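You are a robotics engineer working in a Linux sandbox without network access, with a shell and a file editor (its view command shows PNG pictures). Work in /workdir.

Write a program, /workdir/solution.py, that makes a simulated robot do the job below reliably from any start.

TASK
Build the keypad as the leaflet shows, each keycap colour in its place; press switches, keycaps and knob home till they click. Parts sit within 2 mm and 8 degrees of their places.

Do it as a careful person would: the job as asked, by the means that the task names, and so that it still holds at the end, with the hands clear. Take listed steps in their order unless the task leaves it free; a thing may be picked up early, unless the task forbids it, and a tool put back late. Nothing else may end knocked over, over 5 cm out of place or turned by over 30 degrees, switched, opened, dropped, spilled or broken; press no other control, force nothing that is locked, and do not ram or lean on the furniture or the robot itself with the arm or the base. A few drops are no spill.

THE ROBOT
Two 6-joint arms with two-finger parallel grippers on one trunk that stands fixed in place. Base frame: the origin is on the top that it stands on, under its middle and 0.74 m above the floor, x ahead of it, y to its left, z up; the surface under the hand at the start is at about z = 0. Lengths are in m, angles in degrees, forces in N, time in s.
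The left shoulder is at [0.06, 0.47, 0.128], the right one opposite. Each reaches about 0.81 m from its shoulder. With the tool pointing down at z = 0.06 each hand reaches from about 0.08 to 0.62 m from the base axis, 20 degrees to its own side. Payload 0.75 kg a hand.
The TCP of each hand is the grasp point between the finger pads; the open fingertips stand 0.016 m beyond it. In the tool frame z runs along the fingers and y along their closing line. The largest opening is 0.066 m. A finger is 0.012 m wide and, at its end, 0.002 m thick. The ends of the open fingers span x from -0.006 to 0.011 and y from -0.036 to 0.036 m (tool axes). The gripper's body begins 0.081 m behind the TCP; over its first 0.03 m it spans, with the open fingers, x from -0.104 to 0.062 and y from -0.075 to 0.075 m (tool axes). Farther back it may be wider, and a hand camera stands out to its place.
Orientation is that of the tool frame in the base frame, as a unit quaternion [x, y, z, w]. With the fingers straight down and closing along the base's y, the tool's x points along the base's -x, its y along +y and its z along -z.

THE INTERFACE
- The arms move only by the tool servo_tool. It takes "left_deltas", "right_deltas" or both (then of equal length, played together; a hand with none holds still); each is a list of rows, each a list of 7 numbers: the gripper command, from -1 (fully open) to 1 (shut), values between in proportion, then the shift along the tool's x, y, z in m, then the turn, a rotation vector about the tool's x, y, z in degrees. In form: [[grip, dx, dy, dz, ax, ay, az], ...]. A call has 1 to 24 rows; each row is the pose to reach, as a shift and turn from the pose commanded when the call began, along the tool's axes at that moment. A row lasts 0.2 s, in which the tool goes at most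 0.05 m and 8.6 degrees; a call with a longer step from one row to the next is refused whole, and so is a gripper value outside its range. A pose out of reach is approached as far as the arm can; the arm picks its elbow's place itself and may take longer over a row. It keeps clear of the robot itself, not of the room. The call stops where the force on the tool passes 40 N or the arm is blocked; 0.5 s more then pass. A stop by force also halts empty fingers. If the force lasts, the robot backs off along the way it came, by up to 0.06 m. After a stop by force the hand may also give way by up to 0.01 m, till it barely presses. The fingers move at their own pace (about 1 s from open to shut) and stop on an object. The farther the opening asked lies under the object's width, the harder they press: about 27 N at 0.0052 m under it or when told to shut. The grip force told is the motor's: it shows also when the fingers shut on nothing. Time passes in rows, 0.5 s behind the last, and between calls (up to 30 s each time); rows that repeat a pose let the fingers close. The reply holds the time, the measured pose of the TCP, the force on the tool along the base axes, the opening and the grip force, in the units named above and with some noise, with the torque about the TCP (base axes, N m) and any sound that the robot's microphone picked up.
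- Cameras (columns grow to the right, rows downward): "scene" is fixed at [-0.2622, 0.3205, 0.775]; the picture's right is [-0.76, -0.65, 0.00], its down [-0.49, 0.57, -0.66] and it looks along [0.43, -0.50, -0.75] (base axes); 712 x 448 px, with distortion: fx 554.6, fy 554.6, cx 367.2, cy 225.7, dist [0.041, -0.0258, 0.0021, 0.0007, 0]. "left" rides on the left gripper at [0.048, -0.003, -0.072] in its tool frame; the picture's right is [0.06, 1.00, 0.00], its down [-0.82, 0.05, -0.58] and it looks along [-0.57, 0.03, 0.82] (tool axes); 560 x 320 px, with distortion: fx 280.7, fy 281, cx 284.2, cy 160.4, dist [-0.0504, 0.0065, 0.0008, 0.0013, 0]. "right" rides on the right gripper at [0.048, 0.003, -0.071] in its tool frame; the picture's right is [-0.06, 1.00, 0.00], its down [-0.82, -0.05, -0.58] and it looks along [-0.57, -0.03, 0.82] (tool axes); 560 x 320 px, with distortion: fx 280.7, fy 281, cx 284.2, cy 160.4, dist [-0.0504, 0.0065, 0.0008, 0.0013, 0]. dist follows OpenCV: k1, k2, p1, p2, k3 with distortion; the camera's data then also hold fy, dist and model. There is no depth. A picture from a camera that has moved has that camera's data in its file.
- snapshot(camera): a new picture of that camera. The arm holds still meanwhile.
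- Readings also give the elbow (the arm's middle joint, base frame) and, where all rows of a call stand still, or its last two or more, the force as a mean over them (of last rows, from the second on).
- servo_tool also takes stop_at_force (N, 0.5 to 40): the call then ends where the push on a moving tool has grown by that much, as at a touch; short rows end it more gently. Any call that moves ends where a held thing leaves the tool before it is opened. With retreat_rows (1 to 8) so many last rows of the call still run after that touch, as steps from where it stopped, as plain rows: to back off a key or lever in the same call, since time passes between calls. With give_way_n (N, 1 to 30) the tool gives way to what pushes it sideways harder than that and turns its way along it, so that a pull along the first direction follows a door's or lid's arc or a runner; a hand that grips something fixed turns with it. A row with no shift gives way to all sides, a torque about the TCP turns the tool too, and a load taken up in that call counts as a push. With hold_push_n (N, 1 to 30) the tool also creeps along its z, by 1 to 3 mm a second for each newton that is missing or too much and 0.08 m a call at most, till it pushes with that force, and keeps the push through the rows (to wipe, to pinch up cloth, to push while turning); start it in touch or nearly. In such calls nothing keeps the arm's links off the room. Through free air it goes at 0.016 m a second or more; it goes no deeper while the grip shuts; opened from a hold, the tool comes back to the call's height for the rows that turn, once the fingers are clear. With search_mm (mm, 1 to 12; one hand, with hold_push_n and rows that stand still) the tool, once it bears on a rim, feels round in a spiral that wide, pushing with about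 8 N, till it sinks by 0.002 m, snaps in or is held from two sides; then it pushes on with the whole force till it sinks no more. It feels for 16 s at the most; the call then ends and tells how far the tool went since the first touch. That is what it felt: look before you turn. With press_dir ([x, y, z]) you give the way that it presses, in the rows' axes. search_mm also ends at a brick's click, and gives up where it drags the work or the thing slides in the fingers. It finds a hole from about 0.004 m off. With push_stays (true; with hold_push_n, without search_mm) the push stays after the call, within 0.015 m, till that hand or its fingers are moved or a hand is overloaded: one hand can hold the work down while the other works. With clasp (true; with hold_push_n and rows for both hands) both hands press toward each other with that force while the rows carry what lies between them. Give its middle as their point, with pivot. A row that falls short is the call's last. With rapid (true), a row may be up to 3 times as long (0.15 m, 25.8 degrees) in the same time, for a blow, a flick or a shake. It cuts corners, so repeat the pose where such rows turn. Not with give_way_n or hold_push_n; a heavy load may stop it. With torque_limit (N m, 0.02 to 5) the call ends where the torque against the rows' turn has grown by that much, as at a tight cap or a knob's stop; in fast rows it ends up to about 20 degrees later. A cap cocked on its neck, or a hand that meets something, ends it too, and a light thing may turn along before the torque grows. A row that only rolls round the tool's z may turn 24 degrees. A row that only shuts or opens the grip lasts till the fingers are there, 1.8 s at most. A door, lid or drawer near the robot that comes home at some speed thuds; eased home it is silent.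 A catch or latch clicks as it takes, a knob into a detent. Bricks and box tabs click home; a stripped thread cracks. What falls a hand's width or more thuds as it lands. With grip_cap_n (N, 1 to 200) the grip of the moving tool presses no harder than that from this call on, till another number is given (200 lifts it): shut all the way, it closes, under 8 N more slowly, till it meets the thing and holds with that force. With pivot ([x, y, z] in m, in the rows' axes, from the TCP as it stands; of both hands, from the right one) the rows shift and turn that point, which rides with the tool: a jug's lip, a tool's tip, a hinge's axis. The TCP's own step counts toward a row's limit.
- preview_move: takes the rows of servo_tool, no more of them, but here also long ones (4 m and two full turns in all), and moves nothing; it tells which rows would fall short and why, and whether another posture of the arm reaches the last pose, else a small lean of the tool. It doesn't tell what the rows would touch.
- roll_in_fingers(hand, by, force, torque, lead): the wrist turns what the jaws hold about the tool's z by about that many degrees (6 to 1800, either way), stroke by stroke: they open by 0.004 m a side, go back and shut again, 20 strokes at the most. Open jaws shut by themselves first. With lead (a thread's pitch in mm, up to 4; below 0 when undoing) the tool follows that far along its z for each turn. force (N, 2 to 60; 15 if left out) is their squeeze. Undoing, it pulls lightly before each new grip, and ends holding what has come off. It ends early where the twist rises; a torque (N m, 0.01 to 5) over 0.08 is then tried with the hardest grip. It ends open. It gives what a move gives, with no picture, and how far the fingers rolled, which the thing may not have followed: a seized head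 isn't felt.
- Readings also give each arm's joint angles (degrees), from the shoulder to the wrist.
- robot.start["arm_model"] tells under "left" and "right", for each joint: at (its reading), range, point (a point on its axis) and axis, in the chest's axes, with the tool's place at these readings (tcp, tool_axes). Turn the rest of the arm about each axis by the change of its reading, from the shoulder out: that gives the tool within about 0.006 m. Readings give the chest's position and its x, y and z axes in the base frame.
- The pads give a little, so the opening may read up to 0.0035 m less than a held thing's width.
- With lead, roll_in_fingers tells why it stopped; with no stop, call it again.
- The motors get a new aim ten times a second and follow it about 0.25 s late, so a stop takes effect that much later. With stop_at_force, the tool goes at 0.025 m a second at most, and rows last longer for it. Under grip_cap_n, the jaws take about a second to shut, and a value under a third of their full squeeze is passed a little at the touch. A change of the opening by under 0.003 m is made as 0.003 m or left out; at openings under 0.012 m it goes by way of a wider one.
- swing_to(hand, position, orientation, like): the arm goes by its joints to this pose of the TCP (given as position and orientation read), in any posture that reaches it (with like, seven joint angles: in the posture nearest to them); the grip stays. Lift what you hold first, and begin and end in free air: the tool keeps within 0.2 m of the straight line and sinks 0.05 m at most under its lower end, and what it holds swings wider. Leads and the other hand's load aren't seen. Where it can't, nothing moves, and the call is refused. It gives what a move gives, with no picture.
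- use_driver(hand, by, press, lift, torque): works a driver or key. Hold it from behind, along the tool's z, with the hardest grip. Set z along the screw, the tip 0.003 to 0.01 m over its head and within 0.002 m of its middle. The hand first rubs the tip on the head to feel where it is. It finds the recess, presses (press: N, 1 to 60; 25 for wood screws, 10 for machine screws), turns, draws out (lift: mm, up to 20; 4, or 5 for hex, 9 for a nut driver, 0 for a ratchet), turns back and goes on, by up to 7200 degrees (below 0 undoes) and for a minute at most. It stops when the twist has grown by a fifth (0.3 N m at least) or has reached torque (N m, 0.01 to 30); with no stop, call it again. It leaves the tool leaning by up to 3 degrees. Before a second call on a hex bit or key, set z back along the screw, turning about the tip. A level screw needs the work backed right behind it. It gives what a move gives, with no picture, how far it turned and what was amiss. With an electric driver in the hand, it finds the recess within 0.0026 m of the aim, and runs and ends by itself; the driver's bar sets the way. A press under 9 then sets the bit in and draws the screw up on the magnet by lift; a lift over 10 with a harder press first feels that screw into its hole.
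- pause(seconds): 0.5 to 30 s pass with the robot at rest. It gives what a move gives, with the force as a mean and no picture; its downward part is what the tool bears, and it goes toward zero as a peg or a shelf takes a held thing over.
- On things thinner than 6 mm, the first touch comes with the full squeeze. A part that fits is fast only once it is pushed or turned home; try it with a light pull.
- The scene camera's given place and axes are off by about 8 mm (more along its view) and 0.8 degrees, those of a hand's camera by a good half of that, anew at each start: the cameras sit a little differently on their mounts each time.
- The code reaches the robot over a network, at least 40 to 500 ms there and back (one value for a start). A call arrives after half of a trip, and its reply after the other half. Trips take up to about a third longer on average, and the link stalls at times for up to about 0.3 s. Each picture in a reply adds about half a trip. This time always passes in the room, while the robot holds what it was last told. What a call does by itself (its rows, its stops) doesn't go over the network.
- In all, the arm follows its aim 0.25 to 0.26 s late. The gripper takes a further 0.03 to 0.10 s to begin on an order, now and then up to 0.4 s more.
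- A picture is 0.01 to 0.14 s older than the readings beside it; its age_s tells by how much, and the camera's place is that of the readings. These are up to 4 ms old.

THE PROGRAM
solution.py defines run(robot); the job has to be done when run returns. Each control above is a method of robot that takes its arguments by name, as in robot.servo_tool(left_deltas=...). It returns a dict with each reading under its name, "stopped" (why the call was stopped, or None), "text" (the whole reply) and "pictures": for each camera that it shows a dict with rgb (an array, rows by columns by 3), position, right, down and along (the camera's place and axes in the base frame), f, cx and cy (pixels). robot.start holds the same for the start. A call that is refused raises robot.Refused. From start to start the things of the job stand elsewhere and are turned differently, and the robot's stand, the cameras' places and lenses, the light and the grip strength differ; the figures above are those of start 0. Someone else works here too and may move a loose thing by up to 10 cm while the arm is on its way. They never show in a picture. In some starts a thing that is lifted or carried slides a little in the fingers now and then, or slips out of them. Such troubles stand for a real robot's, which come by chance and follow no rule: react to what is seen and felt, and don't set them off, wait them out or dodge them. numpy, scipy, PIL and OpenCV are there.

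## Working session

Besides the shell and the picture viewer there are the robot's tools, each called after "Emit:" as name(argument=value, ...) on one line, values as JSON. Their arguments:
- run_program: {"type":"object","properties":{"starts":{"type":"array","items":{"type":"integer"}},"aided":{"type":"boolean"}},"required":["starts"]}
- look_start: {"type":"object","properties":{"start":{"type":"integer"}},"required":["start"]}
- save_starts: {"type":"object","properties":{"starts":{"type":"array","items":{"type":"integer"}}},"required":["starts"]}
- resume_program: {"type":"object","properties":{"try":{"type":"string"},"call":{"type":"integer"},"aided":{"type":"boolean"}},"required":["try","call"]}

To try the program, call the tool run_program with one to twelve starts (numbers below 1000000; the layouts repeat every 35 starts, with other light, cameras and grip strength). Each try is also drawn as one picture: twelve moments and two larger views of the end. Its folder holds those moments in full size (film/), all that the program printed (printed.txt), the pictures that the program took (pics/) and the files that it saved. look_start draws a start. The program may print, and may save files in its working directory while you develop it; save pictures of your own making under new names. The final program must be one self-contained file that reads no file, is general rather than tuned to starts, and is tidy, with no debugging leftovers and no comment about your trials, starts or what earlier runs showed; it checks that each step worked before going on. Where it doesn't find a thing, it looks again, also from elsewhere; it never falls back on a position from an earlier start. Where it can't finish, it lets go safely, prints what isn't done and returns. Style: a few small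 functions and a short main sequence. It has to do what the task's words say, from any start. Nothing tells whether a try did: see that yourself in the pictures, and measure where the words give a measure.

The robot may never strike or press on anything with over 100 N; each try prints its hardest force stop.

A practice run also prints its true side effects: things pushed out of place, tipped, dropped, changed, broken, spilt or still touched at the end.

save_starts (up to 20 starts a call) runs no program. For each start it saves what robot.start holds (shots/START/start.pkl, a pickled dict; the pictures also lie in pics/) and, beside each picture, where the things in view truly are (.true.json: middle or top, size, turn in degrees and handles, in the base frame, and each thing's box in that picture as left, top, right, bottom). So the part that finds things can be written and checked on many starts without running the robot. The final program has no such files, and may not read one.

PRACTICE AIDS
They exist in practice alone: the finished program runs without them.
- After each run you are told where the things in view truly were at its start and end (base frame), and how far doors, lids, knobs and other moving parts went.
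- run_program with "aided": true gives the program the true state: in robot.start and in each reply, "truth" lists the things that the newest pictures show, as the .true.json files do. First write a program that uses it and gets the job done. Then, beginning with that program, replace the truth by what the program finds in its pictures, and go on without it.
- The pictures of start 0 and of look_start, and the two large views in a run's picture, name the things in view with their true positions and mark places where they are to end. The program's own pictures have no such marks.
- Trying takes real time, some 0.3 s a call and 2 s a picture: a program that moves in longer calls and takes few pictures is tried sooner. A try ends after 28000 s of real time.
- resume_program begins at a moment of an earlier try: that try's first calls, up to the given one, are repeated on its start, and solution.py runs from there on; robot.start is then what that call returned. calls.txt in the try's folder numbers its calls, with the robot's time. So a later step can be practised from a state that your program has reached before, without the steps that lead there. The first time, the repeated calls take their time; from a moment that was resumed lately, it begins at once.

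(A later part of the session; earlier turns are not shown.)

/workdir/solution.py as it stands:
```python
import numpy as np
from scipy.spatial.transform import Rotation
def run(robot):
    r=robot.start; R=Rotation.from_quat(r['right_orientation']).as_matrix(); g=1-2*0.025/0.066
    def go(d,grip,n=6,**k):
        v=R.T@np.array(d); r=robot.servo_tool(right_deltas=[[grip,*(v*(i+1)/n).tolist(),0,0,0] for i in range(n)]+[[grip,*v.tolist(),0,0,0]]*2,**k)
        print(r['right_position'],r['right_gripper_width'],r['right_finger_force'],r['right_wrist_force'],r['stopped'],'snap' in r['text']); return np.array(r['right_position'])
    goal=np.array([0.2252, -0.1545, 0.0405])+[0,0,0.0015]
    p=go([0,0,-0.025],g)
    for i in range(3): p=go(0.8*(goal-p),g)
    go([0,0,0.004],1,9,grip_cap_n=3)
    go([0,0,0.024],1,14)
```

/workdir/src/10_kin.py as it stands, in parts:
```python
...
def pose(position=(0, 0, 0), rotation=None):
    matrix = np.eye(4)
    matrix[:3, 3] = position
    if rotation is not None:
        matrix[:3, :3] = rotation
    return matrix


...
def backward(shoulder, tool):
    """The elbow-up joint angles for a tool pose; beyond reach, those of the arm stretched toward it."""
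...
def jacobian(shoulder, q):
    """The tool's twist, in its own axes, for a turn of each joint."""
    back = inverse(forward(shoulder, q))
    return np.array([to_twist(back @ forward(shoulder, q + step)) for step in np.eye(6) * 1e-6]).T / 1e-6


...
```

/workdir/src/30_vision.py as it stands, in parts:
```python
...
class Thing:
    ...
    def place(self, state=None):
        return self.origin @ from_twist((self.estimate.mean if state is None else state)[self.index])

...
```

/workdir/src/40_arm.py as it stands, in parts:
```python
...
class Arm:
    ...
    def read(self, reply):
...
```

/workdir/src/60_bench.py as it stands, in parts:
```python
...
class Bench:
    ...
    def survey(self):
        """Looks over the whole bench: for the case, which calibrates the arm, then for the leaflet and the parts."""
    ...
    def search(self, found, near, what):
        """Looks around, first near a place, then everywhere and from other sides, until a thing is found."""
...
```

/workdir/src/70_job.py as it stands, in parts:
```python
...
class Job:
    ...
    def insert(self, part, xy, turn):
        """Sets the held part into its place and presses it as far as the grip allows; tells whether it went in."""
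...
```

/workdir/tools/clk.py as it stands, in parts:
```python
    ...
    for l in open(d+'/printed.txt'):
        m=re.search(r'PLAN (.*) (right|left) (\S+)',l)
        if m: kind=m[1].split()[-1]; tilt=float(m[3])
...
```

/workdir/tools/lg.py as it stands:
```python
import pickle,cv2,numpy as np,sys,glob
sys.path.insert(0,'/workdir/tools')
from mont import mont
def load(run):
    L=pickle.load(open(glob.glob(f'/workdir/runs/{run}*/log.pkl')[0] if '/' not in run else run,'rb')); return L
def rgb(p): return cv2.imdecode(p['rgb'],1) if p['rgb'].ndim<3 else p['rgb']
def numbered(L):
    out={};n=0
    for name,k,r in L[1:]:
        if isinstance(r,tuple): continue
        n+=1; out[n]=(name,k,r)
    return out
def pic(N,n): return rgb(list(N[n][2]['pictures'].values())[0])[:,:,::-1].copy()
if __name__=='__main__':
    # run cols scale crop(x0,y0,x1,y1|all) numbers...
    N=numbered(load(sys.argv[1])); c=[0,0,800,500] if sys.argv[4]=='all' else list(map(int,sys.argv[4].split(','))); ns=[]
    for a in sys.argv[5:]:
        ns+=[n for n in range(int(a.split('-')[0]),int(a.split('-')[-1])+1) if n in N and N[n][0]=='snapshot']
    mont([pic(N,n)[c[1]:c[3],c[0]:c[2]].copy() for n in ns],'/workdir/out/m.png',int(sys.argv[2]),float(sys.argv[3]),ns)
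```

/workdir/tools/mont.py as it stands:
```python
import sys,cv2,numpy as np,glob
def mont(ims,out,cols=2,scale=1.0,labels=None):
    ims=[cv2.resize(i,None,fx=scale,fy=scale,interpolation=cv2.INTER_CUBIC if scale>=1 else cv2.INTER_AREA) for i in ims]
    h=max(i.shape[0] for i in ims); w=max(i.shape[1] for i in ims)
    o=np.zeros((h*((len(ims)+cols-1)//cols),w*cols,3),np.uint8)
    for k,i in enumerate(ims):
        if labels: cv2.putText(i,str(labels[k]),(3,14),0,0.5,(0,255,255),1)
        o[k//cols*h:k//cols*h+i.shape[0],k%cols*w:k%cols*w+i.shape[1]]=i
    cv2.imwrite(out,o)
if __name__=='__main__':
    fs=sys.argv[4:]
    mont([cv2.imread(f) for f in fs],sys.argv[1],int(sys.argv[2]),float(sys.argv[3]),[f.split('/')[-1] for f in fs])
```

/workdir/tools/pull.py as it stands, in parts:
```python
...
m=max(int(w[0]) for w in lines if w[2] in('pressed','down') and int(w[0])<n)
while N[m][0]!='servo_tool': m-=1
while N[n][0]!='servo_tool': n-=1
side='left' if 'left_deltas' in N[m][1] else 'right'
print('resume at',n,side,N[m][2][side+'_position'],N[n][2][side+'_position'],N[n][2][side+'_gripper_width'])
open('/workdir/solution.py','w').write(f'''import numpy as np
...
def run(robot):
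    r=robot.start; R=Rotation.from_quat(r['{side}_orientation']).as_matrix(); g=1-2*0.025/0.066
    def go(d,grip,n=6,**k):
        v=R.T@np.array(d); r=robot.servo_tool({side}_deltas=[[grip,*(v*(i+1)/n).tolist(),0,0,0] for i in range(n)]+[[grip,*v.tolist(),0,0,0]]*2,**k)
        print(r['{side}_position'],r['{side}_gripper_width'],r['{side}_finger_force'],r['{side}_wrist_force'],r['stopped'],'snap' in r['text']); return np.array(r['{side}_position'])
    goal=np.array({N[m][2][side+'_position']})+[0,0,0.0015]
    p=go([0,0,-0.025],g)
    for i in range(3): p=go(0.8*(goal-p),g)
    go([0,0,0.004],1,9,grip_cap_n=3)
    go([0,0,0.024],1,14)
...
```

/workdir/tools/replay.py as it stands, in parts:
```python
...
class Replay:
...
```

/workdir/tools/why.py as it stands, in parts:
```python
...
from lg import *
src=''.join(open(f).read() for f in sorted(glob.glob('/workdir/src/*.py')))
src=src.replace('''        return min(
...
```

```bash
cd /workdir && awk '$1>=797 && $1<=829 || $1>=1020 && $1<=1057' runs/023_start13/printed.txt | grep -v 'case' | cut -c1-130; python tools/lg.py 023_start13 4 1.0 140,40,420,260 805-829 1040-1057
```

```text
 797 1301.8 gap 0.93 [ 0.06  0.19  0.47  0.76 -0.4   1.17]
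 797 1301.8 SEATED green keycap 1
 797 1301.8 PLAN blue keycap right -15.00 0.73 None 0.00
 799 1307.0 confirm 0.97 [ 2.24 -0.25  1.11] blue keycap
 801 1309.4 confirm 0.99 [ 0.06 -0.11 -0.06] blue keycap
 803 1314.4 line [-0.1  -0.34  0.32]
 804 1316.3 grasp [ 0.18 -0.99  1.44] rpy [0.02 0.09 0.29] 17.00
 806 1317.9 hold 0.94 [-0.96 -0.04 -0.36] rpy [ 0.01  0.23 -0.57] 17.00
 808 1323.5 hold 0.98 [-1.05 -0.02  0.15] rpy [ 0.04  0.13 -0.99] 17.00
 810 1325.9 hold 0.98 [-1.1  -0.01  0.29] rpy [ 0.06  0.2  -1.14] 17.00
 812 1330.1 line [ 0.82 -0.53  0.06]
 814 1333.8 line [0.27 0.26 0.11]
 816 1336.4 SLID 0.89 [3.71 1.28 1.05] rpy [ -0.09 -11.21   0.18]
 816 1336.4 hold 0.89 [3.71 1.28 1.05] rpy [ -0.09 -11.21   0.18] 17.50
 816 1336.4 down [ 3.33  2.02 25.9 ] [ 1.7 -1.9 13.8] 0
 817 1338.6   push 5 [ 2.8 -0.7 19.7] None
 818 1340.1   push 10 [ 1.4  3.5 26.8] None
 819 1341.5   push 15 [ 0.2  6.4 23.1] None
 820 1342.9   push 20 [-0.8  3.4 24.8] None
 821 1344.3   push 25 [-2.3  5.5 24.3] None
 822 1345.8   push 30 [-6.4 10.6 19.7] None
 824 1347.0 SLID None [0. 0. 0.] rpy [0. 0. 0.]
 824 1347.0 hold None [0. 0. 0.] rpy [0. 0. 0.] 16.10
 824 1347.0 pressed 0 [ 7.63  0.63 20.72]
 828 1352.0 gap 0.31 [ 0.61  0.54  5.63 -1.11  0.65  1.76]
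 828 1352.0 LOST blue keycap
1020 1738.8 PLAN knob right 0.00 1.21 None 0.00
1022 1741.8 confirm 0.67 [1.01 0.61 0.58] knob
1024 1744.5 confirm 0.82 [-0.14 -0.11  0.05] None
1026 1749.3 line [-0.84  0.11 -1.3 ]
1028 1753.4 line [ 0.9  -1.6  -0.84]
1030 1757.0 line [-1.24  1.13  1.21]
1032 1760.7 line [0.91 0.8  1.57]
1033 1762.5 grasp [-0.62 -1.3  -0.05] rpy [ 0.08 -0.    0.08] 25.30
1035 1764.1 hold 0.99 [-1.35 -0.09  0.06] rpy [-0.02 -0.5   0.  ] 25.30
1037 1768.3 hold 0.84 [-1.35 -0.06  0.07] rpy [ 0.01 -0.49  0.  ] 25.30
1039 1770.5 hold 0.88 [-1.37 -0.05  0.04] rpy [ 0.04 -0.43  0.  ] 25.30
1041 1774.9 line [0.32 0.01 0.47]
1043 1777.5 SLID 0.89 [-2.86  0.17  3.92] rpy [ 0.19 17.62 -0.08]
1043 1777.5 hold 0.89 [-2.86  0.17  3.92] rpy [ 0.19 17.62 -0.08] 25.30
1043 1777.5 down [ 0.77  0.37 29.36] [ 2.   3.2 11.8] 0
1044 1779.8   push 5 [ 2.7  3.3 14.8] None
1045 1781.2   push 10 [ 7.4  5.8 19.2] None
1046 1782.6   push 15 [ 7.3  5.9 22. ] None
1047 1784.0   push 20 [ 7.1  4.  23.7] None
1048 1785.5   push 25 [ 8.4  4.8 20. ] None
1049 1786.9   push 30 [10.1  4.6 19.6] None
1050 1788.3   push 35 [11.1  3.  22.4] None
1052 1789.7 SLID None [0. 0. 0.] rpy [0. 0. 0.]
1052 1789.7 hold None [0. 0. 0.] rpy [0. 0. 0.] 24.40
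1052 1789.7 pressed 0 [-1.    1.03 25.96]
1056 1795.1 gap 0.19 [-0.43  0.   -0.16  0.11 -0.86  0.01]
1056 1795.1 LOST knob
```

View /workdir/out/m.png

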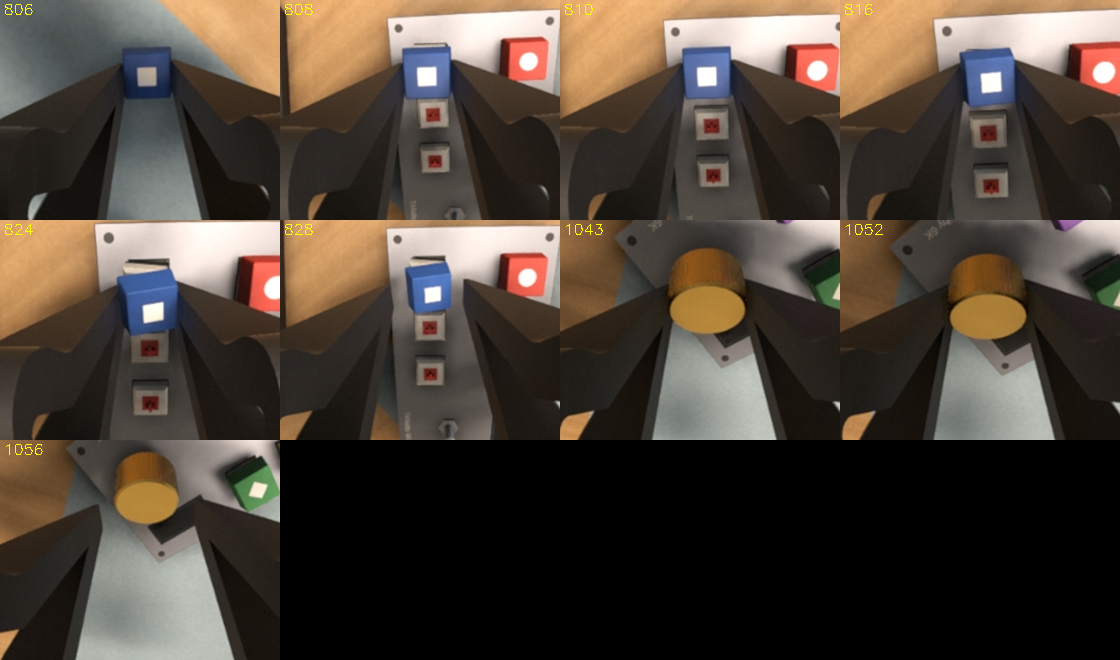

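```bash
cd /workdir && cat > tools/kz.py <<'E'
import sys,re; sys.path.insert(0,'/workdir/tools')
from lg import *
exec(''.join(open(f).read() for f in sorted(glob.glob('/workdir/src/*.py'))))
np.set_printoptions(suppress=True, linewidth=200, precision=1)
R=[]
for d in sorted(glob.glob('/workdir/runs/02[03]_*')):
    N=numbered(load(d+'/log.pkl'))
    for l in open(d+'/printed.txt'):
        m=re.search(r'PLAN (.*) (right|left) (\S+)',l)
        if m: kind=m[1].split()[-1]; side=m[2]
        m=re.search(r'(\d+) +\S+ down \[(.*?)\] \[(.*?)\] (\d)',l)
        if m:
            n=int(m[1])
            while N[n][0]!='servo_tool': n-=1
            r=N[n][2]; r0=N[n-1][2]
            if N[n-1][0]!='servo_tool': continue
            sh=np.array([.06,.47 if side=='left' else -.47,.128])
            T=pose(r[side+'_position'],Rotation.from_quat(r[side+'_orientation']).as_matrix()); q=backward(sh,T)
            Ji=np.linalg.inv(jacobian(sh,q)); dq=Ji@np.r_[T[:3,:3].T@(0,0,-.001),0,0,0]
            F=T[:3,:3]@(Ji.T@(Arm.STIFFNESS*dq))[:3]
            cmd=np.linalg.norm(N[n][1][side+'_deltas'][-1][1:4])*1e3; went=(np.array(r0[side+'_position'])-r[side+'_position'])*1e3
            R.append([['switch','keycap','knob'].index(kind),-F[2],np.hypot(*F[:2]),cmd,went[2],np.hypot(*went[:2]),r0[side+'_wrist_force'][2],r[side+'_wrist_force'][2],np.hypot(*r[side+'_wrist_force'][:2]),float(m[2].split()[2]),np.hypot(*(T[:2,3]-sh[:2]))])
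R=np.array(R)
print('kz klat cmd went wentlat f0 f flat depth radius')
for k in range(3):
    v=R[R[:,0]==k]; v=v[np.argsort(v[:,1])]
    for c in np.array_split(v,6 if k<2 else 3): print(k,len(c),np.median(c[:,1:10],0),round(np.median(c[:,10]),2),'maxf',c[:,7].max())
E
python tools/kz.py
```

```text
kz klat cmd went wentlat f0 f flat depth radius
0 22 [ 1.4  1.2  8.1  4.2  0.5  4.5 10.   3.7 16.2] 0.52 maxf 16.6
0 22 [ 1.8  0.3  8.5  4.9  0.8  4.8 11.4  3.4 15.4] 0.43 maxf 21.7
0 22 [ 2.2  0.2  8.7  6.4  0.5  5.3 11.2  2.4 14.3] 0.36 maxf 15.5
0 22 [ 2.9  0.7  8.2  5.   0.6  5.3 18.   2.2 15.7] 0.31 maxf 27.5
0 22 [ 4.3  1.6  8.   4.4  0.6  6.2 20.5  2.7 16. ] 0.23 maxf 35.8
0 21 [ 5.6  2.6  8.2  4.3  0.7  7.  25.9  4.1 17. ] 0.19 maxf 37.9
1 12 [ 1.4  1.8  7.3  3.7  0.6  4.5 12.8  7.8 26.4] 0.51 maxf 18.1
1 12 [ 1.6  0.7  7.5  4.6  0.5  4.8 11.2  2.6 25.9] 0.46 maxf 15.8
1 11 [ 1.9  0.2  7.5  4.6  0.8  4.7 12.1  2.2 26. ] 0.41 maxf 16.4
1 11 [ 2.2  0.2  7.4  4.6  0.5  4.8 11.2  1.3 26.1] 0.36 maxf 14.8
1 11 [ 2.6  0.4  7.4  5.2  0.7  5.  12.5  1.5 25.7] 0.35 maxf 16.2
1 11 [ 4.3  1.6  7.7  6.1  0.4  6.3 13.8  2.1 25.1] 0.23 maxf 16.8
2 6 [ 1.4  3.6 10.9  5.8  1.   3.6  5.5  5.5 28.3] 0.58 maxf 17.6
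2 5 [ 1.7  0.6 11.3  7.1  0.9  1.5  7.9  2.2 27.3] 0.43 maxf 9.6
2 5 [ 2.9  0.5 11.3  9.5  2.2  5.3 10.8  3.  29.1] 0.3 maxf 11.8
```

```bash
cd /workdir && for r in 023_start0 023_start5 023_start13 020_start5; do echo $r; grep -v 'case\|hold\|line' runs/$r/printed.txt | awk '/ down /{buf=""} {buf=buf"\n"$0} /SEATED.* 0$/{print buf}' | cut -c1-100 | grep -v 'push [12][05]\|gap'; done
```

```text
023_start0

 228  439.4 down [ 1.99  0.35 15.39] [-0.2  2.1 12.4] 0
 229  441.6   push 5 [ 3.  -0.8 18.5] None
 233  445.9 pressed 0 [ 2.41  0.35 15.12]
 242  463.0   push 5 [-3.4  6.3 21.2] None
 245  467.4 tapped 0 [ 0.21 -0.13 -1.6 ] rpy [-0.18 -0.29 -0.49]
 249  472.4 SEATED switch 0
023_start5

 244  458.7 down [-0.01 -0.11 13.69] [ 0.6  1.3 12.6] 0
 245  461.3   push 5 [ 1.8  3.1 18.1] None
 249  465.7 pressed 0 [-0.03 -0.19 13.54]
 258  482.4   push 5 [-0.2  1.1 11.4] None
 263  490.6   push 30 [ 1.6  7.3 27.6] None
 264  492.1   push 35 [ 4.1 12.2 33.3] None
 265  493.9 tapped 0 [ 2.11 -1.3   0.73] rpy [ 1.18  0.39 -0.98]
 274  510.0   push 5 [ 2.9  5.8 14.3] None
 279  518.5   push 30 [ 3.2  9.6 29.4] None
 280  520.1 tapped 0 [ 0.56 -0.72  1.07] rpy [ 0.99 -0.04 -0.69]
 284  524.5 SEATED switch 0
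023_start13

 422  686.6 down [ 1.72 -0.23 13.73] [ 0.7  1.5 18.8] 0
 423  688.7   push 5 [-0.1  1.2 20.6] None
 427  692.8 pressed 0 [ 1.84  0.15 14.05]
 436  709.8   push 5 [-0.8 -1.6 35.9] None
 437  711.0 tapped 0 [-0.08  0.32 -1.8 ] rpy [ 0.16 -0.32 -0.05]
 446  726.2   push 5 [ 1.7  0.3 33.1] None
 447  727.4 tapped 0 [-0.33  0.15 -1.92] rpy [0.07 0.13 0.04]
 456  742.8   push 5 [-3.4 -4.4 36.1] None
 457  744.0 tapped 0 [ 0.66 -0.25 -1.75] rpy [-0.02  0.01 -0.08]
 460  748.0 SEATED switch 0

 687 1123.2 down [ 0.07 -0.16 13.72] [-2.9  1.3 15.1] 0
 688 1125.3   push 5 [-0.6  0.6 23.5] None
 692 1129.4 pressed 0 [ 0.08 -0.22 13.61]
 701 1146.1   push 5 [-4.3 -6.  21.2] None
 704 1150.2 tapped 0 [0.34 0.44 0.57] rpy [-0.45  0.23  0.42]
 708 1154.2 SEATED switch 0
020_start5

 114  220.9 down [ 0.06  0.02 13.76] [ 0.6 -0.6 12.1] 0
 115  223.2   push 5 [-1.5 -3.  11.4] None
 119  227.4 pressed 0 [-0.12 -0.08 13.2 ]
 128  243.1   push 5 [ 0.1  1.  15.9] None
 133  250.7   push 30 [-2.9  2.3 28.6] None
 134  252.2   push 35 [-1.4  6.9 33.6] None
 135  253.9 tapped 0 [-0.21 -0.74  0.54] rpy [ 0.8  -0.18 -0.79]
 139  258.1 SEATED switch 0
```

```bash
cd /workdir && (python tools/plans.py $(seq 0 17) > out/p1.txt & python tools/plans.py $(seq 18 34) > out/p2.txt; wait); cat out/p1.txt out/p2.txt; python - <<'E'
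import json,glob
for s in range(35):
    o={}
    for f in glob.glob(f'/workdir/shots/{s}/pics/*.true.json'):
        for t in json.load(open(f))['things']:
            if t['name'] in('keypad case',): o[t['name']]=(round(t['centre'][0]*1e3),round(t['centre'][1]*1e3),round(t['yaw']))
    print(s,*o.values(),end='; ')
E
```

```text
0 L0 L0 L-8 0> L-15 0> L-15 -15> L-15 0> L-22 43> L0 -22> L-15 L-22 0> L-15 L-15 -29 4s 9
1 0 0 -8 -22 -22 -35 0 -15 0 0 -8 -8 0 2s 9
2 0 0 0 0 -8 L-29 0 0 0 0 0 0 0 2s 0
3 0 0 0 L0 L0 -29 0 0 0 -8 0 -15 -22 2s 13
4 0 0 0 -8 -8 -35 0 0 0 0 0 0 0 2s 0
5 0 0 0 -8 -8 -29 -22 0 0 0 0 0 0 2s 2
6 -8 -8 0 L-8 L-22 -22 -15 -8 0 -35 -29 -22 -8 2s 4
7 0 0 0 0 L0 -15 -29k-34> 0 0 0 0 0 ? -15 2s 5
8 0 0 0 0 0 0 0 0 0 STUCK(blue keycap) 0 -22 0 2s 9
9 -8 0 0 0 -22 L-29> 0 -8 0 0 0 -8 0 0 2s 3
10 0 0 0 0 -8 -15 0 0 0 0 0 0 -8 2s 0
11 0 0 0 L0 L0 L0 -8 0 -8 0 0 0 0 2s 9
12 0 0 0 -15 -22 -35 0 0 0 0 0 0 0 2s 0
13 0 0 0 -8 -22 -35 0 0 0 -8 -8 0 0 2s 0
14 0 0 0 L-8 L-22 -29 0 0 0 0 0 -22 0 2s 0
15 0 0 0 0 -8 -35 0 0 0 0 0 0 -15 2s 0
16 0 0 0 0 -8 -15 0 0 0 0 0 0 0 2s 7
17 0 0 0 -8 0 L8 L-22 -35k13> 0 0 0 -22 -8 0 2s 49
18 0 0 0 -15 L-8 L-8 0 -15 -8 0 0 0 0 2s 1
19 0 0 0 0 -8 -22 0 0 0 -8 0 0 0 2s 0
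20 0 0 0 0 L0 -22 -29 -8 0 0 0 -15 0 2s 4
21 -8 0 -8 L-15 L-22 ? -8 -8 0 -8 -15 0 0 2s 7
22 0 L0 L-8 L-22 -15 ? 0 0 -8 0 STUCK(white keycap) -15 -22 1s 16
23 -8 0 0 -8 -8 -15 -8 0 -22 -22k-25> -15 -8 0 0 2s 36
24 0 0 0 0 -8 -15 0 0 0 0 -8 0 0 2s 7
25 -35 -29 -22 -35 -29 -22 -35 -29 -22 -35 -35 -22 -8 2s 3
26 0 0 0 0 0 L-35 0 -8 0 0 0 0 STUCK(knob) 2s 45
27 0 0 0 0 -8 -8 0 0 0 0 0 -8 0 2s 6
28 0 0 -8 0 0 L0 0 L0 -8 0 0 -8 L-8 2s 0
29 -15 STUCK(switch) STUCK(switch) -22 STUCK(switch) STUCK(switch) STUCK(red keycap) STUCK(yellow keycap) STUCK(green keycap) STUCK(blue keycap) STUCK(white keycap) STUCK(purple keycap) -29 2s 5
30 0 0 0 0 -22 -29 0 0 0 -8 0 0 0 2s 60
31 0 0 -8 L-8 L-8 -22 0 0 0 0 0 0 0 2s 0
32 -8 L-8 L-15 L-15 L22 0> L-29 -15 -22 L-15 0> L-15 0> L-22 0> L-29 -22 2s 0
33 -15 -8 0 -8 -8 22 -15 -8 0 -8 0 0 0 2s 7
34 0 0 0 0 0 0 0 0 0 0 0 0 0 2s 0
0 (204, 176, -168); 1 (198, -243, -177); 2 (276, -111, -88); 3 (288, -32, -32); 4 (245, -143, -174); 5 (250, -167, 83); 6 (374, 36, 178); 7 (230, -33, 24); 8 (270, -119, 11); 9 (172, -239, 81); 10 (276, -117, 20); 11 (337, -30, -98); 12 (404, -307, 102); 13 (215, -334, -36); 14 (203, -93, -88); 15 (388, -211, 96); 16 (372, -150, 142); 17 (250, -77, 120); 18 (301, -55, 99); 19 (288, -123, 84); 20 (216, -40, 109); 21 (311, 9, -92); 22 (161, 5, -161); 23 (149, -255, -19); 24 (289, -65, 179); 25 (65, -159, -2); 26 (307, -191, -81); 27 (323, -204, -13); 28 (179, 40, 156); 29 (37, -291, -110); 30 (167, -322, -29); 31 (281, -107, -127); 32 (134, -7, -119); 33 (143, -233, 26); 34 (328, -227, -90); 
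```

```bash
cd /workdir && cat tools/why.py; python - <<'E'
import pickle,numpy as np
s=pickle.load(open('/workdir/shots/29/start.pkl','rb'))
for j in s['arm_model']['right']['joints'] if isinstance(s['arm_model']['right'],dict) and 'joints' in s['arm_model']['right'] else [s['arm_model']['right']]: print(j)
E
python - <<'E'
import sys; sys.path.insert(0,'/workdir/tools')
from mont import mont
import cv2,glob
ims=[cv2.imread(glob.glob(f'/workdir/shots/{s}/pics/*scene.png')[0]) for s in (8,26,29,22)]
import numpy as np
cv2.imwrite('/workdir/out/m.png',np.vstack([np.hstack(ims[:2]),np.hstack(ims[2:])]))
E
```

```text
# which margin term binds
import sys,pickle,json,time; sys.path.insert(0,'/workdir/tools')
from lg import *
src=''.join(open(f).read() for f in sorted(glob.glob('/workdir/src/*.py')))
src=src.replace('''        return min(
            limits,''','''        return MIN(
            limits,''').replace('if limits < -0.002:','if limits < -0.05:')
LAST=[None]
def MIN(*a): LAST[0]=a; return min(a)
exec(src)
def note(*a): pass
class RB: pass
def things(s):
    out={}
    for f in glob.glob(f'/workdir/shots/{s}/pics/*.true.json'):
        for t in json.load(open(f))['things']: out[(t['name'],tuple(t['centre']))]=t
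    return list(out.values())
N='limits self body mast wall leaf leaf2'.split()
st=int(sys.argv[1]); what=sys.argv[2]; KIND=lambda n: SWITCH if n=='switch' else KNOB if n=='knob' else CAP
r=RB(); r.start=pickle.load(open(f'/workdir/shots/{st}/start.pkl','rb')); job=Job(r); b=job.bench; T=things(st); b.room.leaflets[0]=(flat(.6,0,0),.2)
if st in (1,22,24,29,30,12,14): b.room.wall=-.65
for t in T:
    P=flat(*t['centre'][:2],t['yaw']*DEG)
    if t['name']=='keypad case': b.case.put(P,np.zeros(6))
    if t['name']=='keypad leaflet': b.room.leaflets[0]=(P@flat(0,0,np.pi/2)@pose((-.0965,0,0)),.214)
    for name,_ in STEPS[5:]:
        if name in t['name']: b.parts.append(Part(b.estimate,name,KIND(name),P,3))
if what.isdigit():
    name,xy=STEPS[int(what)]; kind=KIND(name); place=b.case.place()@in_case(xy,min(kind.home+3,kind.entered)); boxes=b.boxes(); sk=[0]
else:
    p=[p for p in b.parts if what in p.name][0]; kind=p.kind; place=p.place(); b.parts=[x for x in b.parts if x.kind is KNOB or (kind is CAP and x.kind is CAP)]; boxes=b.boxes(p); sk=[0,*SKEWS] if kind is CAP else [0]
print('at',place[:3,3].round(3),round(heading(place)/DEG))
res=[]
for arm in b.arms:
  for tilt in TILTS:
    for k in range(kind.turns):
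      for s in sk:
        tool=place@flat(0,0,k*2*np.pi/kind.turns+s)@grasp(kind,tilt); terms=[]; ms=[]
        for T_,bx in ((lifted(raised(tool,.03),CRUISE),()),(tool,boxes)):
            m=job.room.margin(arm,T_,opening(kind,s),bx,0); ms.append(m)
            if m>-.05: terms+=[(round(float(v)*1000,1),N[i] if i<len(N) else 'box%d'%(i-len(N))) for i,v in enumerate(LAST[0]) if v<0.002 or i==1 and bx]
        res.append((min(ms),arm.side,round(tilt/DEG),round((heading(tool)/DEG)%360-180),round(s/DEG),terms))
for x in sorted(res,key=lambda x:-x[0])[:int(sys.argv[3]) if len(sys.argv)>3 else 4]: print(x[1:])
{'at': [12.38, -9.69, 0.0, 80.9, -0.11, 109.22, 12.26], 'range': [[-175.0, 175.0], [-104.0, 70.0], [0.0, 0.0], [2.0, 178.0], [-175.0, 175.0], [-105.0, 126.0], [-175.0, 175.0]], 'point': [[0.06, -0.47, -0.048], [0.06, -0.47, 0.0], [0.06, -0.47, 0.0], [0.068, -0.4682, 0.3058], [0.2529, -0.4276, 0.3702], [0.3454, -0.4073, 0.4024], [0.3447, -0.4077, 0.2977]], 'axis': [[0.0, 0.0, 1.0], [-0.2144, 0.9767, 0.0], [0.0, 0.0, 0.0], [-0.2144, 0.9767, 0.0], [0.9247, 0.203, 0.3221], [-0.2138, 0.9769, -0.0019], [-0.0069, -0.0034, -1.0]], 'slides': [False, False, False, False, False, False, False], 'tcp': [0.3441, -0.408, 0.2027], 'tool_axes': [[-1.0, -0.0007, 0.0061], [-0.0007, 1.0, -0.0034], [-0.0061, -0.0034, -1.0]]}
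```

View /workdir/out/m.png

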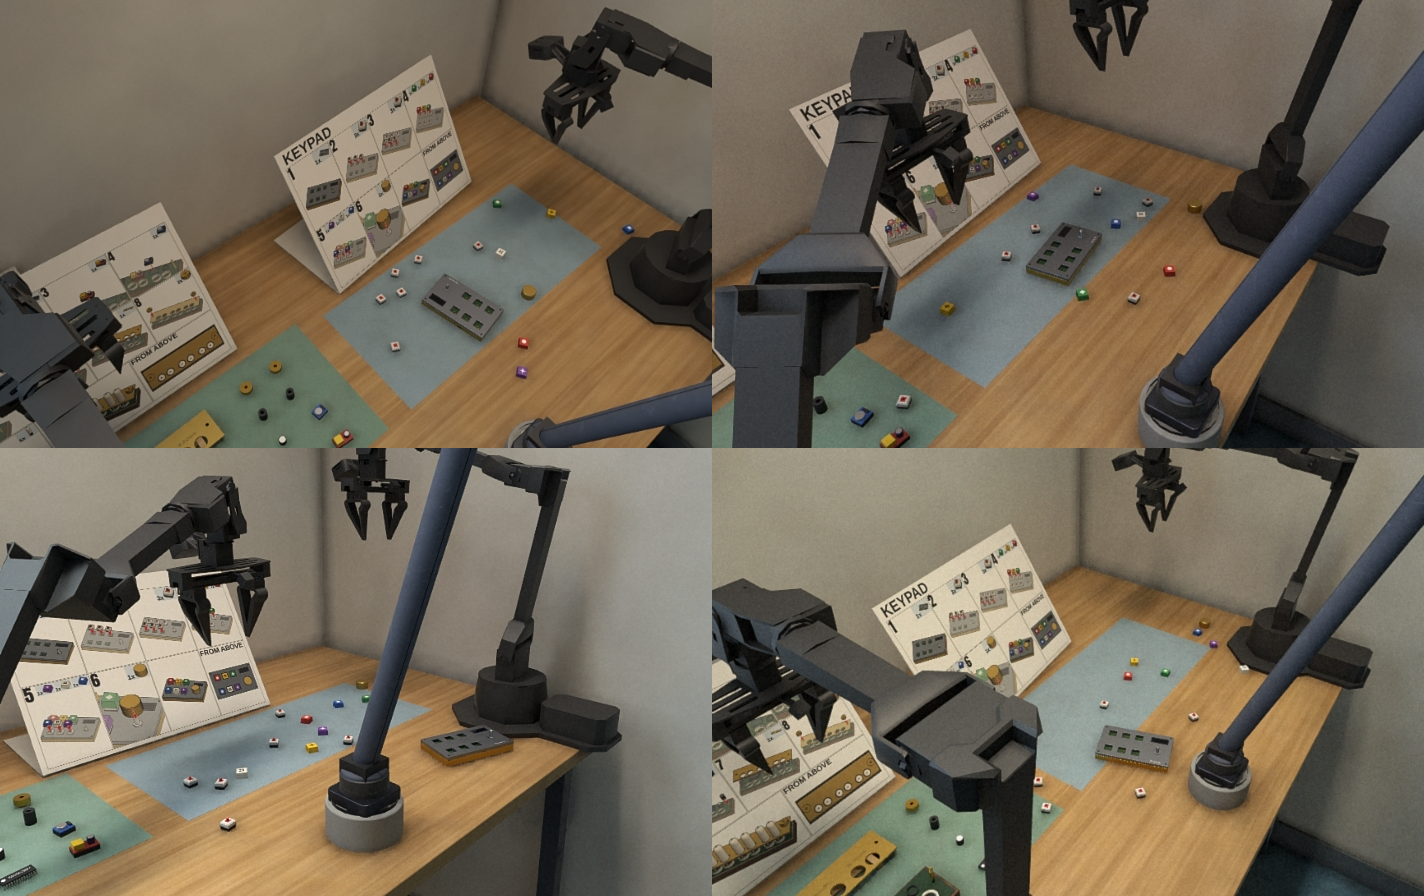

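```bash
cd /workdir && python tools/why.py 26 knob 4; python tools/why.py 8 blue 5;  python tools/why.py 22 white 3; for i in 0 1 2 3 4 5 12; do python tools/why.py 29 $i 2; done; grep -B1 -A4 'MOST_SWING' src/50_room.py | head -20
```

```text
at [ 0.185 -0.441  0.   ] -174
('right', -35, 6, 0, [(13.9, 'self')])
('right', -35, 21, 0, [(13.6, 'self')])
('right', -29, 6, 0, [(13.3, 'self')])
('right', -29, 21, 0, [(13.0, 'self')])
at [ 0.179 -0.529  0.   ] -14
('right', -35, 20, 34, [(5.7, 'self')])
('right', 36, -160, 34, [(5.5, 'self')])
('right', 43, -160, 34, [(6.2, 'self')])
('right', 43, -138, -34, [(3.1, 'self')])
('right', -29, 20, 34, [(5.2, 'self')])
at [ 0.091 -0.353  0.   ] -46
('right', -35, 69, 25, [(6.0, 'self')])
('right', -29, 69, 25, [(5.4, 'self')])
('right', -22, 69, 25, [(4.8, 'self')])
at [ 0.072 -0.255  0.016] -110
('right', 15, 160, 0, [(53.8, 'self'), (1.7, 'box0')])
('right', 43, 160, 0, [(45.2, 'self'), (1.6, 'box0')])
at [ 0.063 -0.278  0.016] -110
('right', 15, 160, 0, [(29.0, 'self'), (1.7, 'box0')])
('right', 43, 160, 0, [(20.5, 'self'), (1.6, 'box0')])
at [ 0.054 -0.302  0.016] -110
('right', 36, 160, 0, [(5.6, 'self'), (1.6, 'box0')])
('right', 22, 160, 0, [(19.3, 'self'), (1.6, 'box0')])
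at [ 0.034 -0.241  0.016] -110
('right', 43, 160, 0, [(45.5, 'self'), (1.6, 'box0')])
('right', 36, 160, 0, [(49.6, 'self'), (1.6, 'box0')])
at [ 0.025 -0.264  0.016] -110
('right', 43, 160, 0, [(20.9, 'self'), (1.6, 'box0')])
('right', 36, 160, 0, [(25.3, 'self'), (1.6, 'box0')])
at [ 0.017 -0.288  0.016] -110
('right', 36, 160, 0, [(5.6, 'self'), (1.6, 'box0')])
('right', 29, 160, 0, [(13.7, 'self'), (1.6, 'box0')])
at [ 0.013 -0.328  0.024] -110
('right', 43, -155, 0, [(15.4, 'self')])
('right', 43, -140, 0, [(27.3, 'self')])

    MOST_SWING = 75.5 * DEG
    BERTH = 0.03

    def __init__(self):
        self.wall = -0.6
--
        q = arm.joints_for(tool)
        limits = min(self.MOST_SWING + arm.outward * q[0], (50 * DEG - arm.outward * q[0]) * 0.3, 0.1 * min(
            q[2] - 32 * DEG, 176 * DEG - q[2], 75 * DEG - abs(q[3]), q[4] - 15 * DEG, 123 * DEG - q[4], 170 * DEG - abs(q[5])))
        if limits < -0.002:
            return limits
        hand, upper_arm = hand_points(tool, opening), about_z(q[0]) @ about_y(q[1])[:, 2]
```

```bash
cd /workdir && python - <<'E'
import json,glob,re,numpy as np
for d in sorted(glob.glob('/workdir/runs/02[03]_*')):
    s=int(d.split('start')[1]); t=[t for f in glob.glob(f'/workdir/shots/{s}/pics/*.true.json') for t in json.load(open(f))['things'] if t['name']=='keypad leaflet']
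    l=[l for l in open(d+'/printed.txt') if ' leaflet ' in l or ' wall ' in l]
    print(s,[(round((x['centre'][0]-.0965)*1e3),round(x['centre'][1]*1e3),x['yaw']+90) for x in t[:1]],' '.join(' '.join(x.split()[2:]) for x in l))
E
awk '$1>=209 && $1<=300' runs/023_start6/printed.txt | grep -v 'push\|case\|hold' | cut -c1-130 | head -40
```

```text
0 [(408, -97, 3.0)] leaflet 0.12 [404. -98. 0.] rpy [0. 0. 4.5] wall 0.47 -576.00 61.00
22 [] leaflet 0.08 [460. -20. 0.] rpy [0. 0. 4.5] wall 0.42 -590.00 47.00
29 [(446, 7, -2.0)] leaflet 0.10 [436. 28. 0.] rpy [0. 0. 0.] wall 0.47 -570.00 55.00
3 [] leaflet 0.14 [ 444. -200. 0.] rpy [ 0. 0. -4.5] wall 0.48 -582.00 53.00
5 [] leaflet 0.11 [472. -92. 0.] rpy [0. 0. 1.5] wall 0.47 -586.00 64.00
7 [(412, -125, 3.0)] leaflet 0.14 [ 416. -134. 0.] rpy [0. 0. 3.] wall 0.49 -584.00 57.00
0 [(408, -97, 3.0)] leaflet 0.15 [400. -98. 0.] rpy [0. 0. 4.5] wall 0.47 -574.00 62.00
12 [] leaflet 0.11 [520. -68. 0.] rpy [0. 0. 0.] wall 0.47 -630.00 54.00
13 [] leaflet 0.11 [ 452. -188. 0.] rpy [ 0. 0. -3.] wall 0.46 -572.00 38.00
14 [] leaflet 0.13 [ 420. -212. 0.] rpy [ 0. 0. -3.] wall 0.46 -578.00 56.00
5 [] leaflet 0.11 [472. -92. 0.] rpy [0. 0. 1.5] wall 0.47 -586.00 64.00
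6 [(480, -251, -4.0)] leaflet 0.10 [ 496. -260. 0.] rpy [ 0. 0. -4.5] wall 0.44 -640.00 20.00
8 [] leaflet 0.09 [ 468. -170. 0.] rpy [0. 0. 4.5] wall 0.49 -630.00 33.00
9 [(474, -154, 1.0)] leaflet 0.12 [ 472. -140. 0.] rpy [0. 0. 3.] wall 0.44 -572.00 47.00
 209  349.9 gap 0.90 [-0.12  0.19  0.71  0.13  0.53 -0.72]
 209  349.9 SEATED switch 1
 209  349.9 PLAN switch right -22.00 2.03 None 0.00
 211  354.7 confirm 0.91 [ 0.24 -0.88 -0.2 ] switch
 213  356.6 confirm 0.91 [-0.51  0.03 -0.04] switch
 215  361.1 line [ 0.28  0.49 -0.62]
 216  363.4 grasp [-0.83 -0.07  1.37] rpy [ 0.06 -0.05  0.04] 15.10
 222  374.8 PLAN switch right -21.55 3.04 [ 310. -100.    0.] rpy [0. 0. 0.] None
 227  386.8 rest [ 309.79 -100.65    0.06] rpy [-0.09 -0.01 89.95] [0.4 1.9 8.8]
 230  390.6 PLAN switch right -22.00 2.04 None 0.00
 232  393.1 confirm 0.93 [ 0.04  0.38 -0.13] switch
 234  394.9 confirm 0.90 [0.11 0.03 0.34] switch
 236  399.2 line [0.05 0.03 0.02]
 237  400.9 grasp [-0.13  0.39  1.81] rpy [-0.06  0.12  0.2 ] 15.10
 243  412.6 PLAN switch right -21.80 2.88 [ 270. -100.    0.] rpy [0. 0. 0.] None
 248  425.3 rest [ 270.9  -100.97   -0.15] rpy [-0.08  0.05 90.06] [-0.7  1.8 10. ]
 251  429.1 PLAN switch right -22.00 2.04 None 0.00
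 253  431.6 confirm 0.92 [ 1.87 -1.11 -0.49] switch
 255  433.4 confirm 0.92 [-0.25  0.14  0.13] switch
 257  437.9 line [-0.34 -0.87 -2.58]
 259  441.4 line [0.57 1.11 2.37]
 261  444.6 line [-1.34 -0.7  -2.  ]
 263  448.1 line [0.87 0.54 2.25]
 265  451.5 line [-1.32 -1.71 -3.43]
 267  455.0 line [0.8  1.54 1.83]
 268  456.9 grasp [-0.74 -0.6  -1.79] rpy [-0.02 -0.15 -0.21] 14.00
 277  471.6 line [-0.42 -0.49 -2.58]
 279  475.4 line [-0.02  0.87  1.4 ]
 281  478.5 line [ 1.05 -0.17  0.24]
 283  481.7 line [-0.55 -0.59 -0.93]
 285  485.0 line [-0.35  0.1   1.47]
 287  487.5 SLID 0.82 [-1.44  0.05  3.23] rpy [ 0.17 10.6   2.75]
 287  487.5 down [-3.48  0.2  19.69] [6.4 5.3 9.1] 0
 289  491.1 PLAN switch right -11.37 3.10 [ 270. -140.    0.] rpy [0. 0. 0.] None
 294  503.7 rest [ 269.49 -138.81    0.29] rpy [-0.04 -0.49 90.3 ] [-0.1  0.5 13.2]
 297  507.5 PLAN switch right -22.00 2.04 None 0.00
 299  509.7 confirm 0.91 [ 0.77  0.02 -0.23] switch
```

View /workdir/shots/6/pics/000_scene.png

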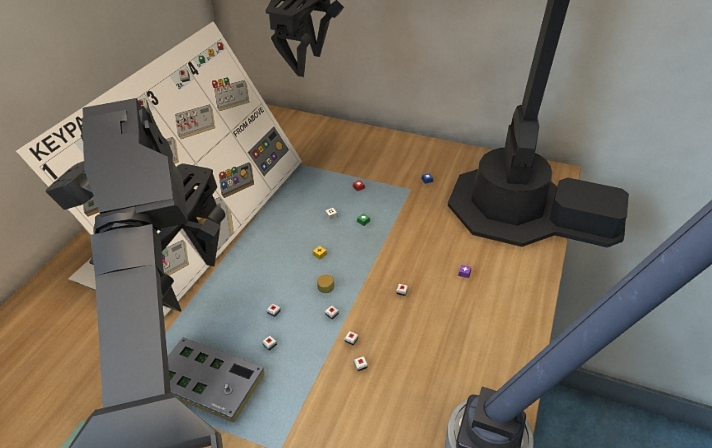

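```bash
cd /workdir && cat > tools/lines.py <<'E'
import sys,glob,re,numpy as np
np.set_printoptions(suppress=True,linewidth=200,precision=2)
S=[]
for run in sys.argv[1:]:
  for d in sorted(glob.glob(f'/workdir/runs/{run}*')):
    cur=[]
    for l in open(d+'/printed.txt'):
        m=re.search(r'line \[(.*?)\]',l)
        if m: cur.append(np.array(m[1].split(),float))
        elif cur:
            k='pick' if 'grasp' in l else 'other'
            S.append((k,np.array(cur))); cur=[]
for k in('pick','other'):
    print(k,np.bincount([len(c) for kk,c in S if kk==k]))
    for i in range(4):
        a=np.array([c[i] for kk,c in S if kk==k and len(c)>i]); print('  ',i,len(a),'mean',a.mean(0),'sd',a.std(0),'median |xy|',np.median(np.hypot(a[:,0],a[:,1])).round(2),end=' ')
        p=np.array([(c[i],c[i+1]) for kk,c in S if kk==k and len(c)>i+1])
        if len(p)>3: print('slope',(p[:,0]*p[:,1]).sum(0)/(p[:,0]**2).sum(0))
        else: print()
E
python tools/lines.py 020 023
```

```text
pick [  0 141  20   9   7   3   4]
   0 184 mean [-0.11 -0.16 -0.46] sd [0.53 0.72 1.19] median |xy| 0.65 slope [-0.4  -0.42 -0.19]
   1 43 mean [0.21 0.19 0.56] sd [0.59 0.95 1.63] median |xy| 0.99 slope [-0.07 -0.33 -0.59]
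   2 23 mean [-0.18  0.06 -0.36] sd [0.83 0.98 2.99] median |xy| 0.83 slope [-0.7  -0.28 -0.33]
   3 14 mean [0.61 0.   1.61] sd [1.1  1.11 2.17] median |xy| 1.05 slope [-0.34 -0.47 -0.4 ]
other [  0 143  51  34  23   9   7]
   0 267 mean [-0.01  0.06  0.05] sd [0.59 0.64 1.03] median |xy| 0.69 slope [-0.35 -0.39 -0.09]
   1 124 mean [0.05 0.01 0.12] sd [0.64 0.76 1.06] median |xy| 0.81 slope [-0.2  -0.27  0.13]
   2 73 mean [ 0.   -0.03  0.06] sd [0.71 0.8  1.19] median |xy| 0.79 slope [-0.18 -0.17 -0.17]
   3 39 mean [ 0.09 -0.21 -0.16] sd [0.62 0.73 0.75] median |xy| 0.66 slope [-0.36  0.08  0.07]
```

```bash
cd /workdir && cat > tools/surv.py <<'E'
# replays the surveys of logged runs with the current code and lists what is found
import sys,json,re,os; sys.path.insert(0,'/workdir/tools')
from replay import *
src=''.join(open(f).read() for f in sorted(glob.glob('/workdir/src/*.py')))
g={'note':lambda *a:None}; exec(src,g)
import numpy as np
for run in sys.argv[1:]:
    L=load(run); st=int(run.split('start')[1])
    T={(t['name'],tuple(t['centre'])) for f in glob.glob(f'/workdir/shots/{st}/pics/*.true.json') for t in json.load(open(f))['things']}
    g['Arm'].can_reach=lambda s,t:True
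    job=g['Job'](Replay(L)); job.bench.survey(); out=[]
    for p in sorted(job.bench.parts,key=lambda p:(p.name,-p.trust)):
        xy=p.place()[:2,3]; d,n=min((np.hypot(*(xy-c[:2])),n) for n,c in T)
        ok=d<.02 and p.name in n
        out.append('%s%.1f%s'%(p.name[:3],p.trust,'' if ok else '[%d,%d]'%tuple(xy*1e3)))
    print(st,' '.join(out),flush=True)
E
time (python tools/surv.py 023_start0 023_start5 023_start6 023_start8 023_start9 023_start12 > out/s1.txt 2>&1 & python tools/surv.py 023_start13 023_start14 020_start3 020_start7 020_start22 020_start29 > out/s2.txt 2>&1; wait); cat out/s1.txt out/s2.txt | tail -30
```

```text
0 blu2.8 gre1.9 kno2.6 pur4.7 red2.9 red0.6[158,262] swi3.5 swi3.5 swi3.5 swi2.7 swi2.6 swi1.9 whi2.8 whi0.5[269,326] whi0.5[160,306]
5 blu1.9 gre2.7 kno3.3 pur2.7 red1.0 red0.5[227,261] swi2.6 swi2.5 swi1.7 swi1.7 swi0.9 swi0.9 whi3.6 whi0.6[341,333] yel1.8
6 blu1.9 gre3.6 kno1.9 pur1.7 red0.9 swi3.4 swi2.5[208,-62] swi2.4[342,-54] swi1.7 swi1.7[364,-109] swi1.5 whi3.6 yel2.7
8 blu0.7[281,203] gre2.8 kno1.8 pur2.9 red1.0 swi3.5 swi2.7 swi2.6 swi2.6 swi2.6 swi0.9 whi2.6 whi0.6[335,299] yel0.8
9 blu1.9 gre2.8 kno4.3 pur1.9 red2.9 red0.6[206,268] swi3.4 swi3.2 swi2.4 swi1.7 swi1.7 swi1.6 whi2.7 yel3.4
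12 blu2.7 gre1.9 kno2.4 pur2.8 red2.8 swi5.1 swi4.0 swi3.5 swi2.8 swi0.9 swi0.9 whi2.7 yel1.8
13 blu3.8 gre1.0 kno3.6 pur3.7 red1.9 swi3.4 swi3.4 swi2.6 swi2.4[315,177] swi1.7 swi1.6 whi1.7 whi0.6[267,267] yel2.6
14 blu3.9 gre2.9 kno1.5 pur3.8 red2.8 swi2.8 swi2.7 swi2.7 swi1.8 swi1.8 swi1.8 whi3.7 whi0.6[278,319] whi0.6[285,290] whi0.5[170,307] yel2.9
3 blu1.9 gre1.9 kno0.9 pur1.0 red2.9 swi2.7 swi2.7 swi2.6 swi2.6 swi2.4 swi0.9 whi2.7 yel0.8
7 blu3.8 gre3.6 kno2.6 pur2.9[223,-439] swi3.6 swi3.6 swi2.7 swi2.7 swi1.9 swi1.8 whi3.7 yel1.0
22 blu2.9 gre2.7 kno0.9 pur2.9 red1.9 red0.5[243,257] swi3.1 swi3.1 swi2.5[384,56] swi1.8[276,167] swi1.7[231,205] swi1.6 whi1.8 whi1.8[364,288] whi0.6[302,250] whi0.5[359,333] yel3.7
29 blu2.8 gre1.9 kno2.5 pur1.9 red2.8 swi4.5 swi3.7 swi2.8 swi2.8 swi2.7 swi1.8 whi2.6 yel3.7
real	1m16.493s
user	2m21.976s
sys	0m7.917s
```

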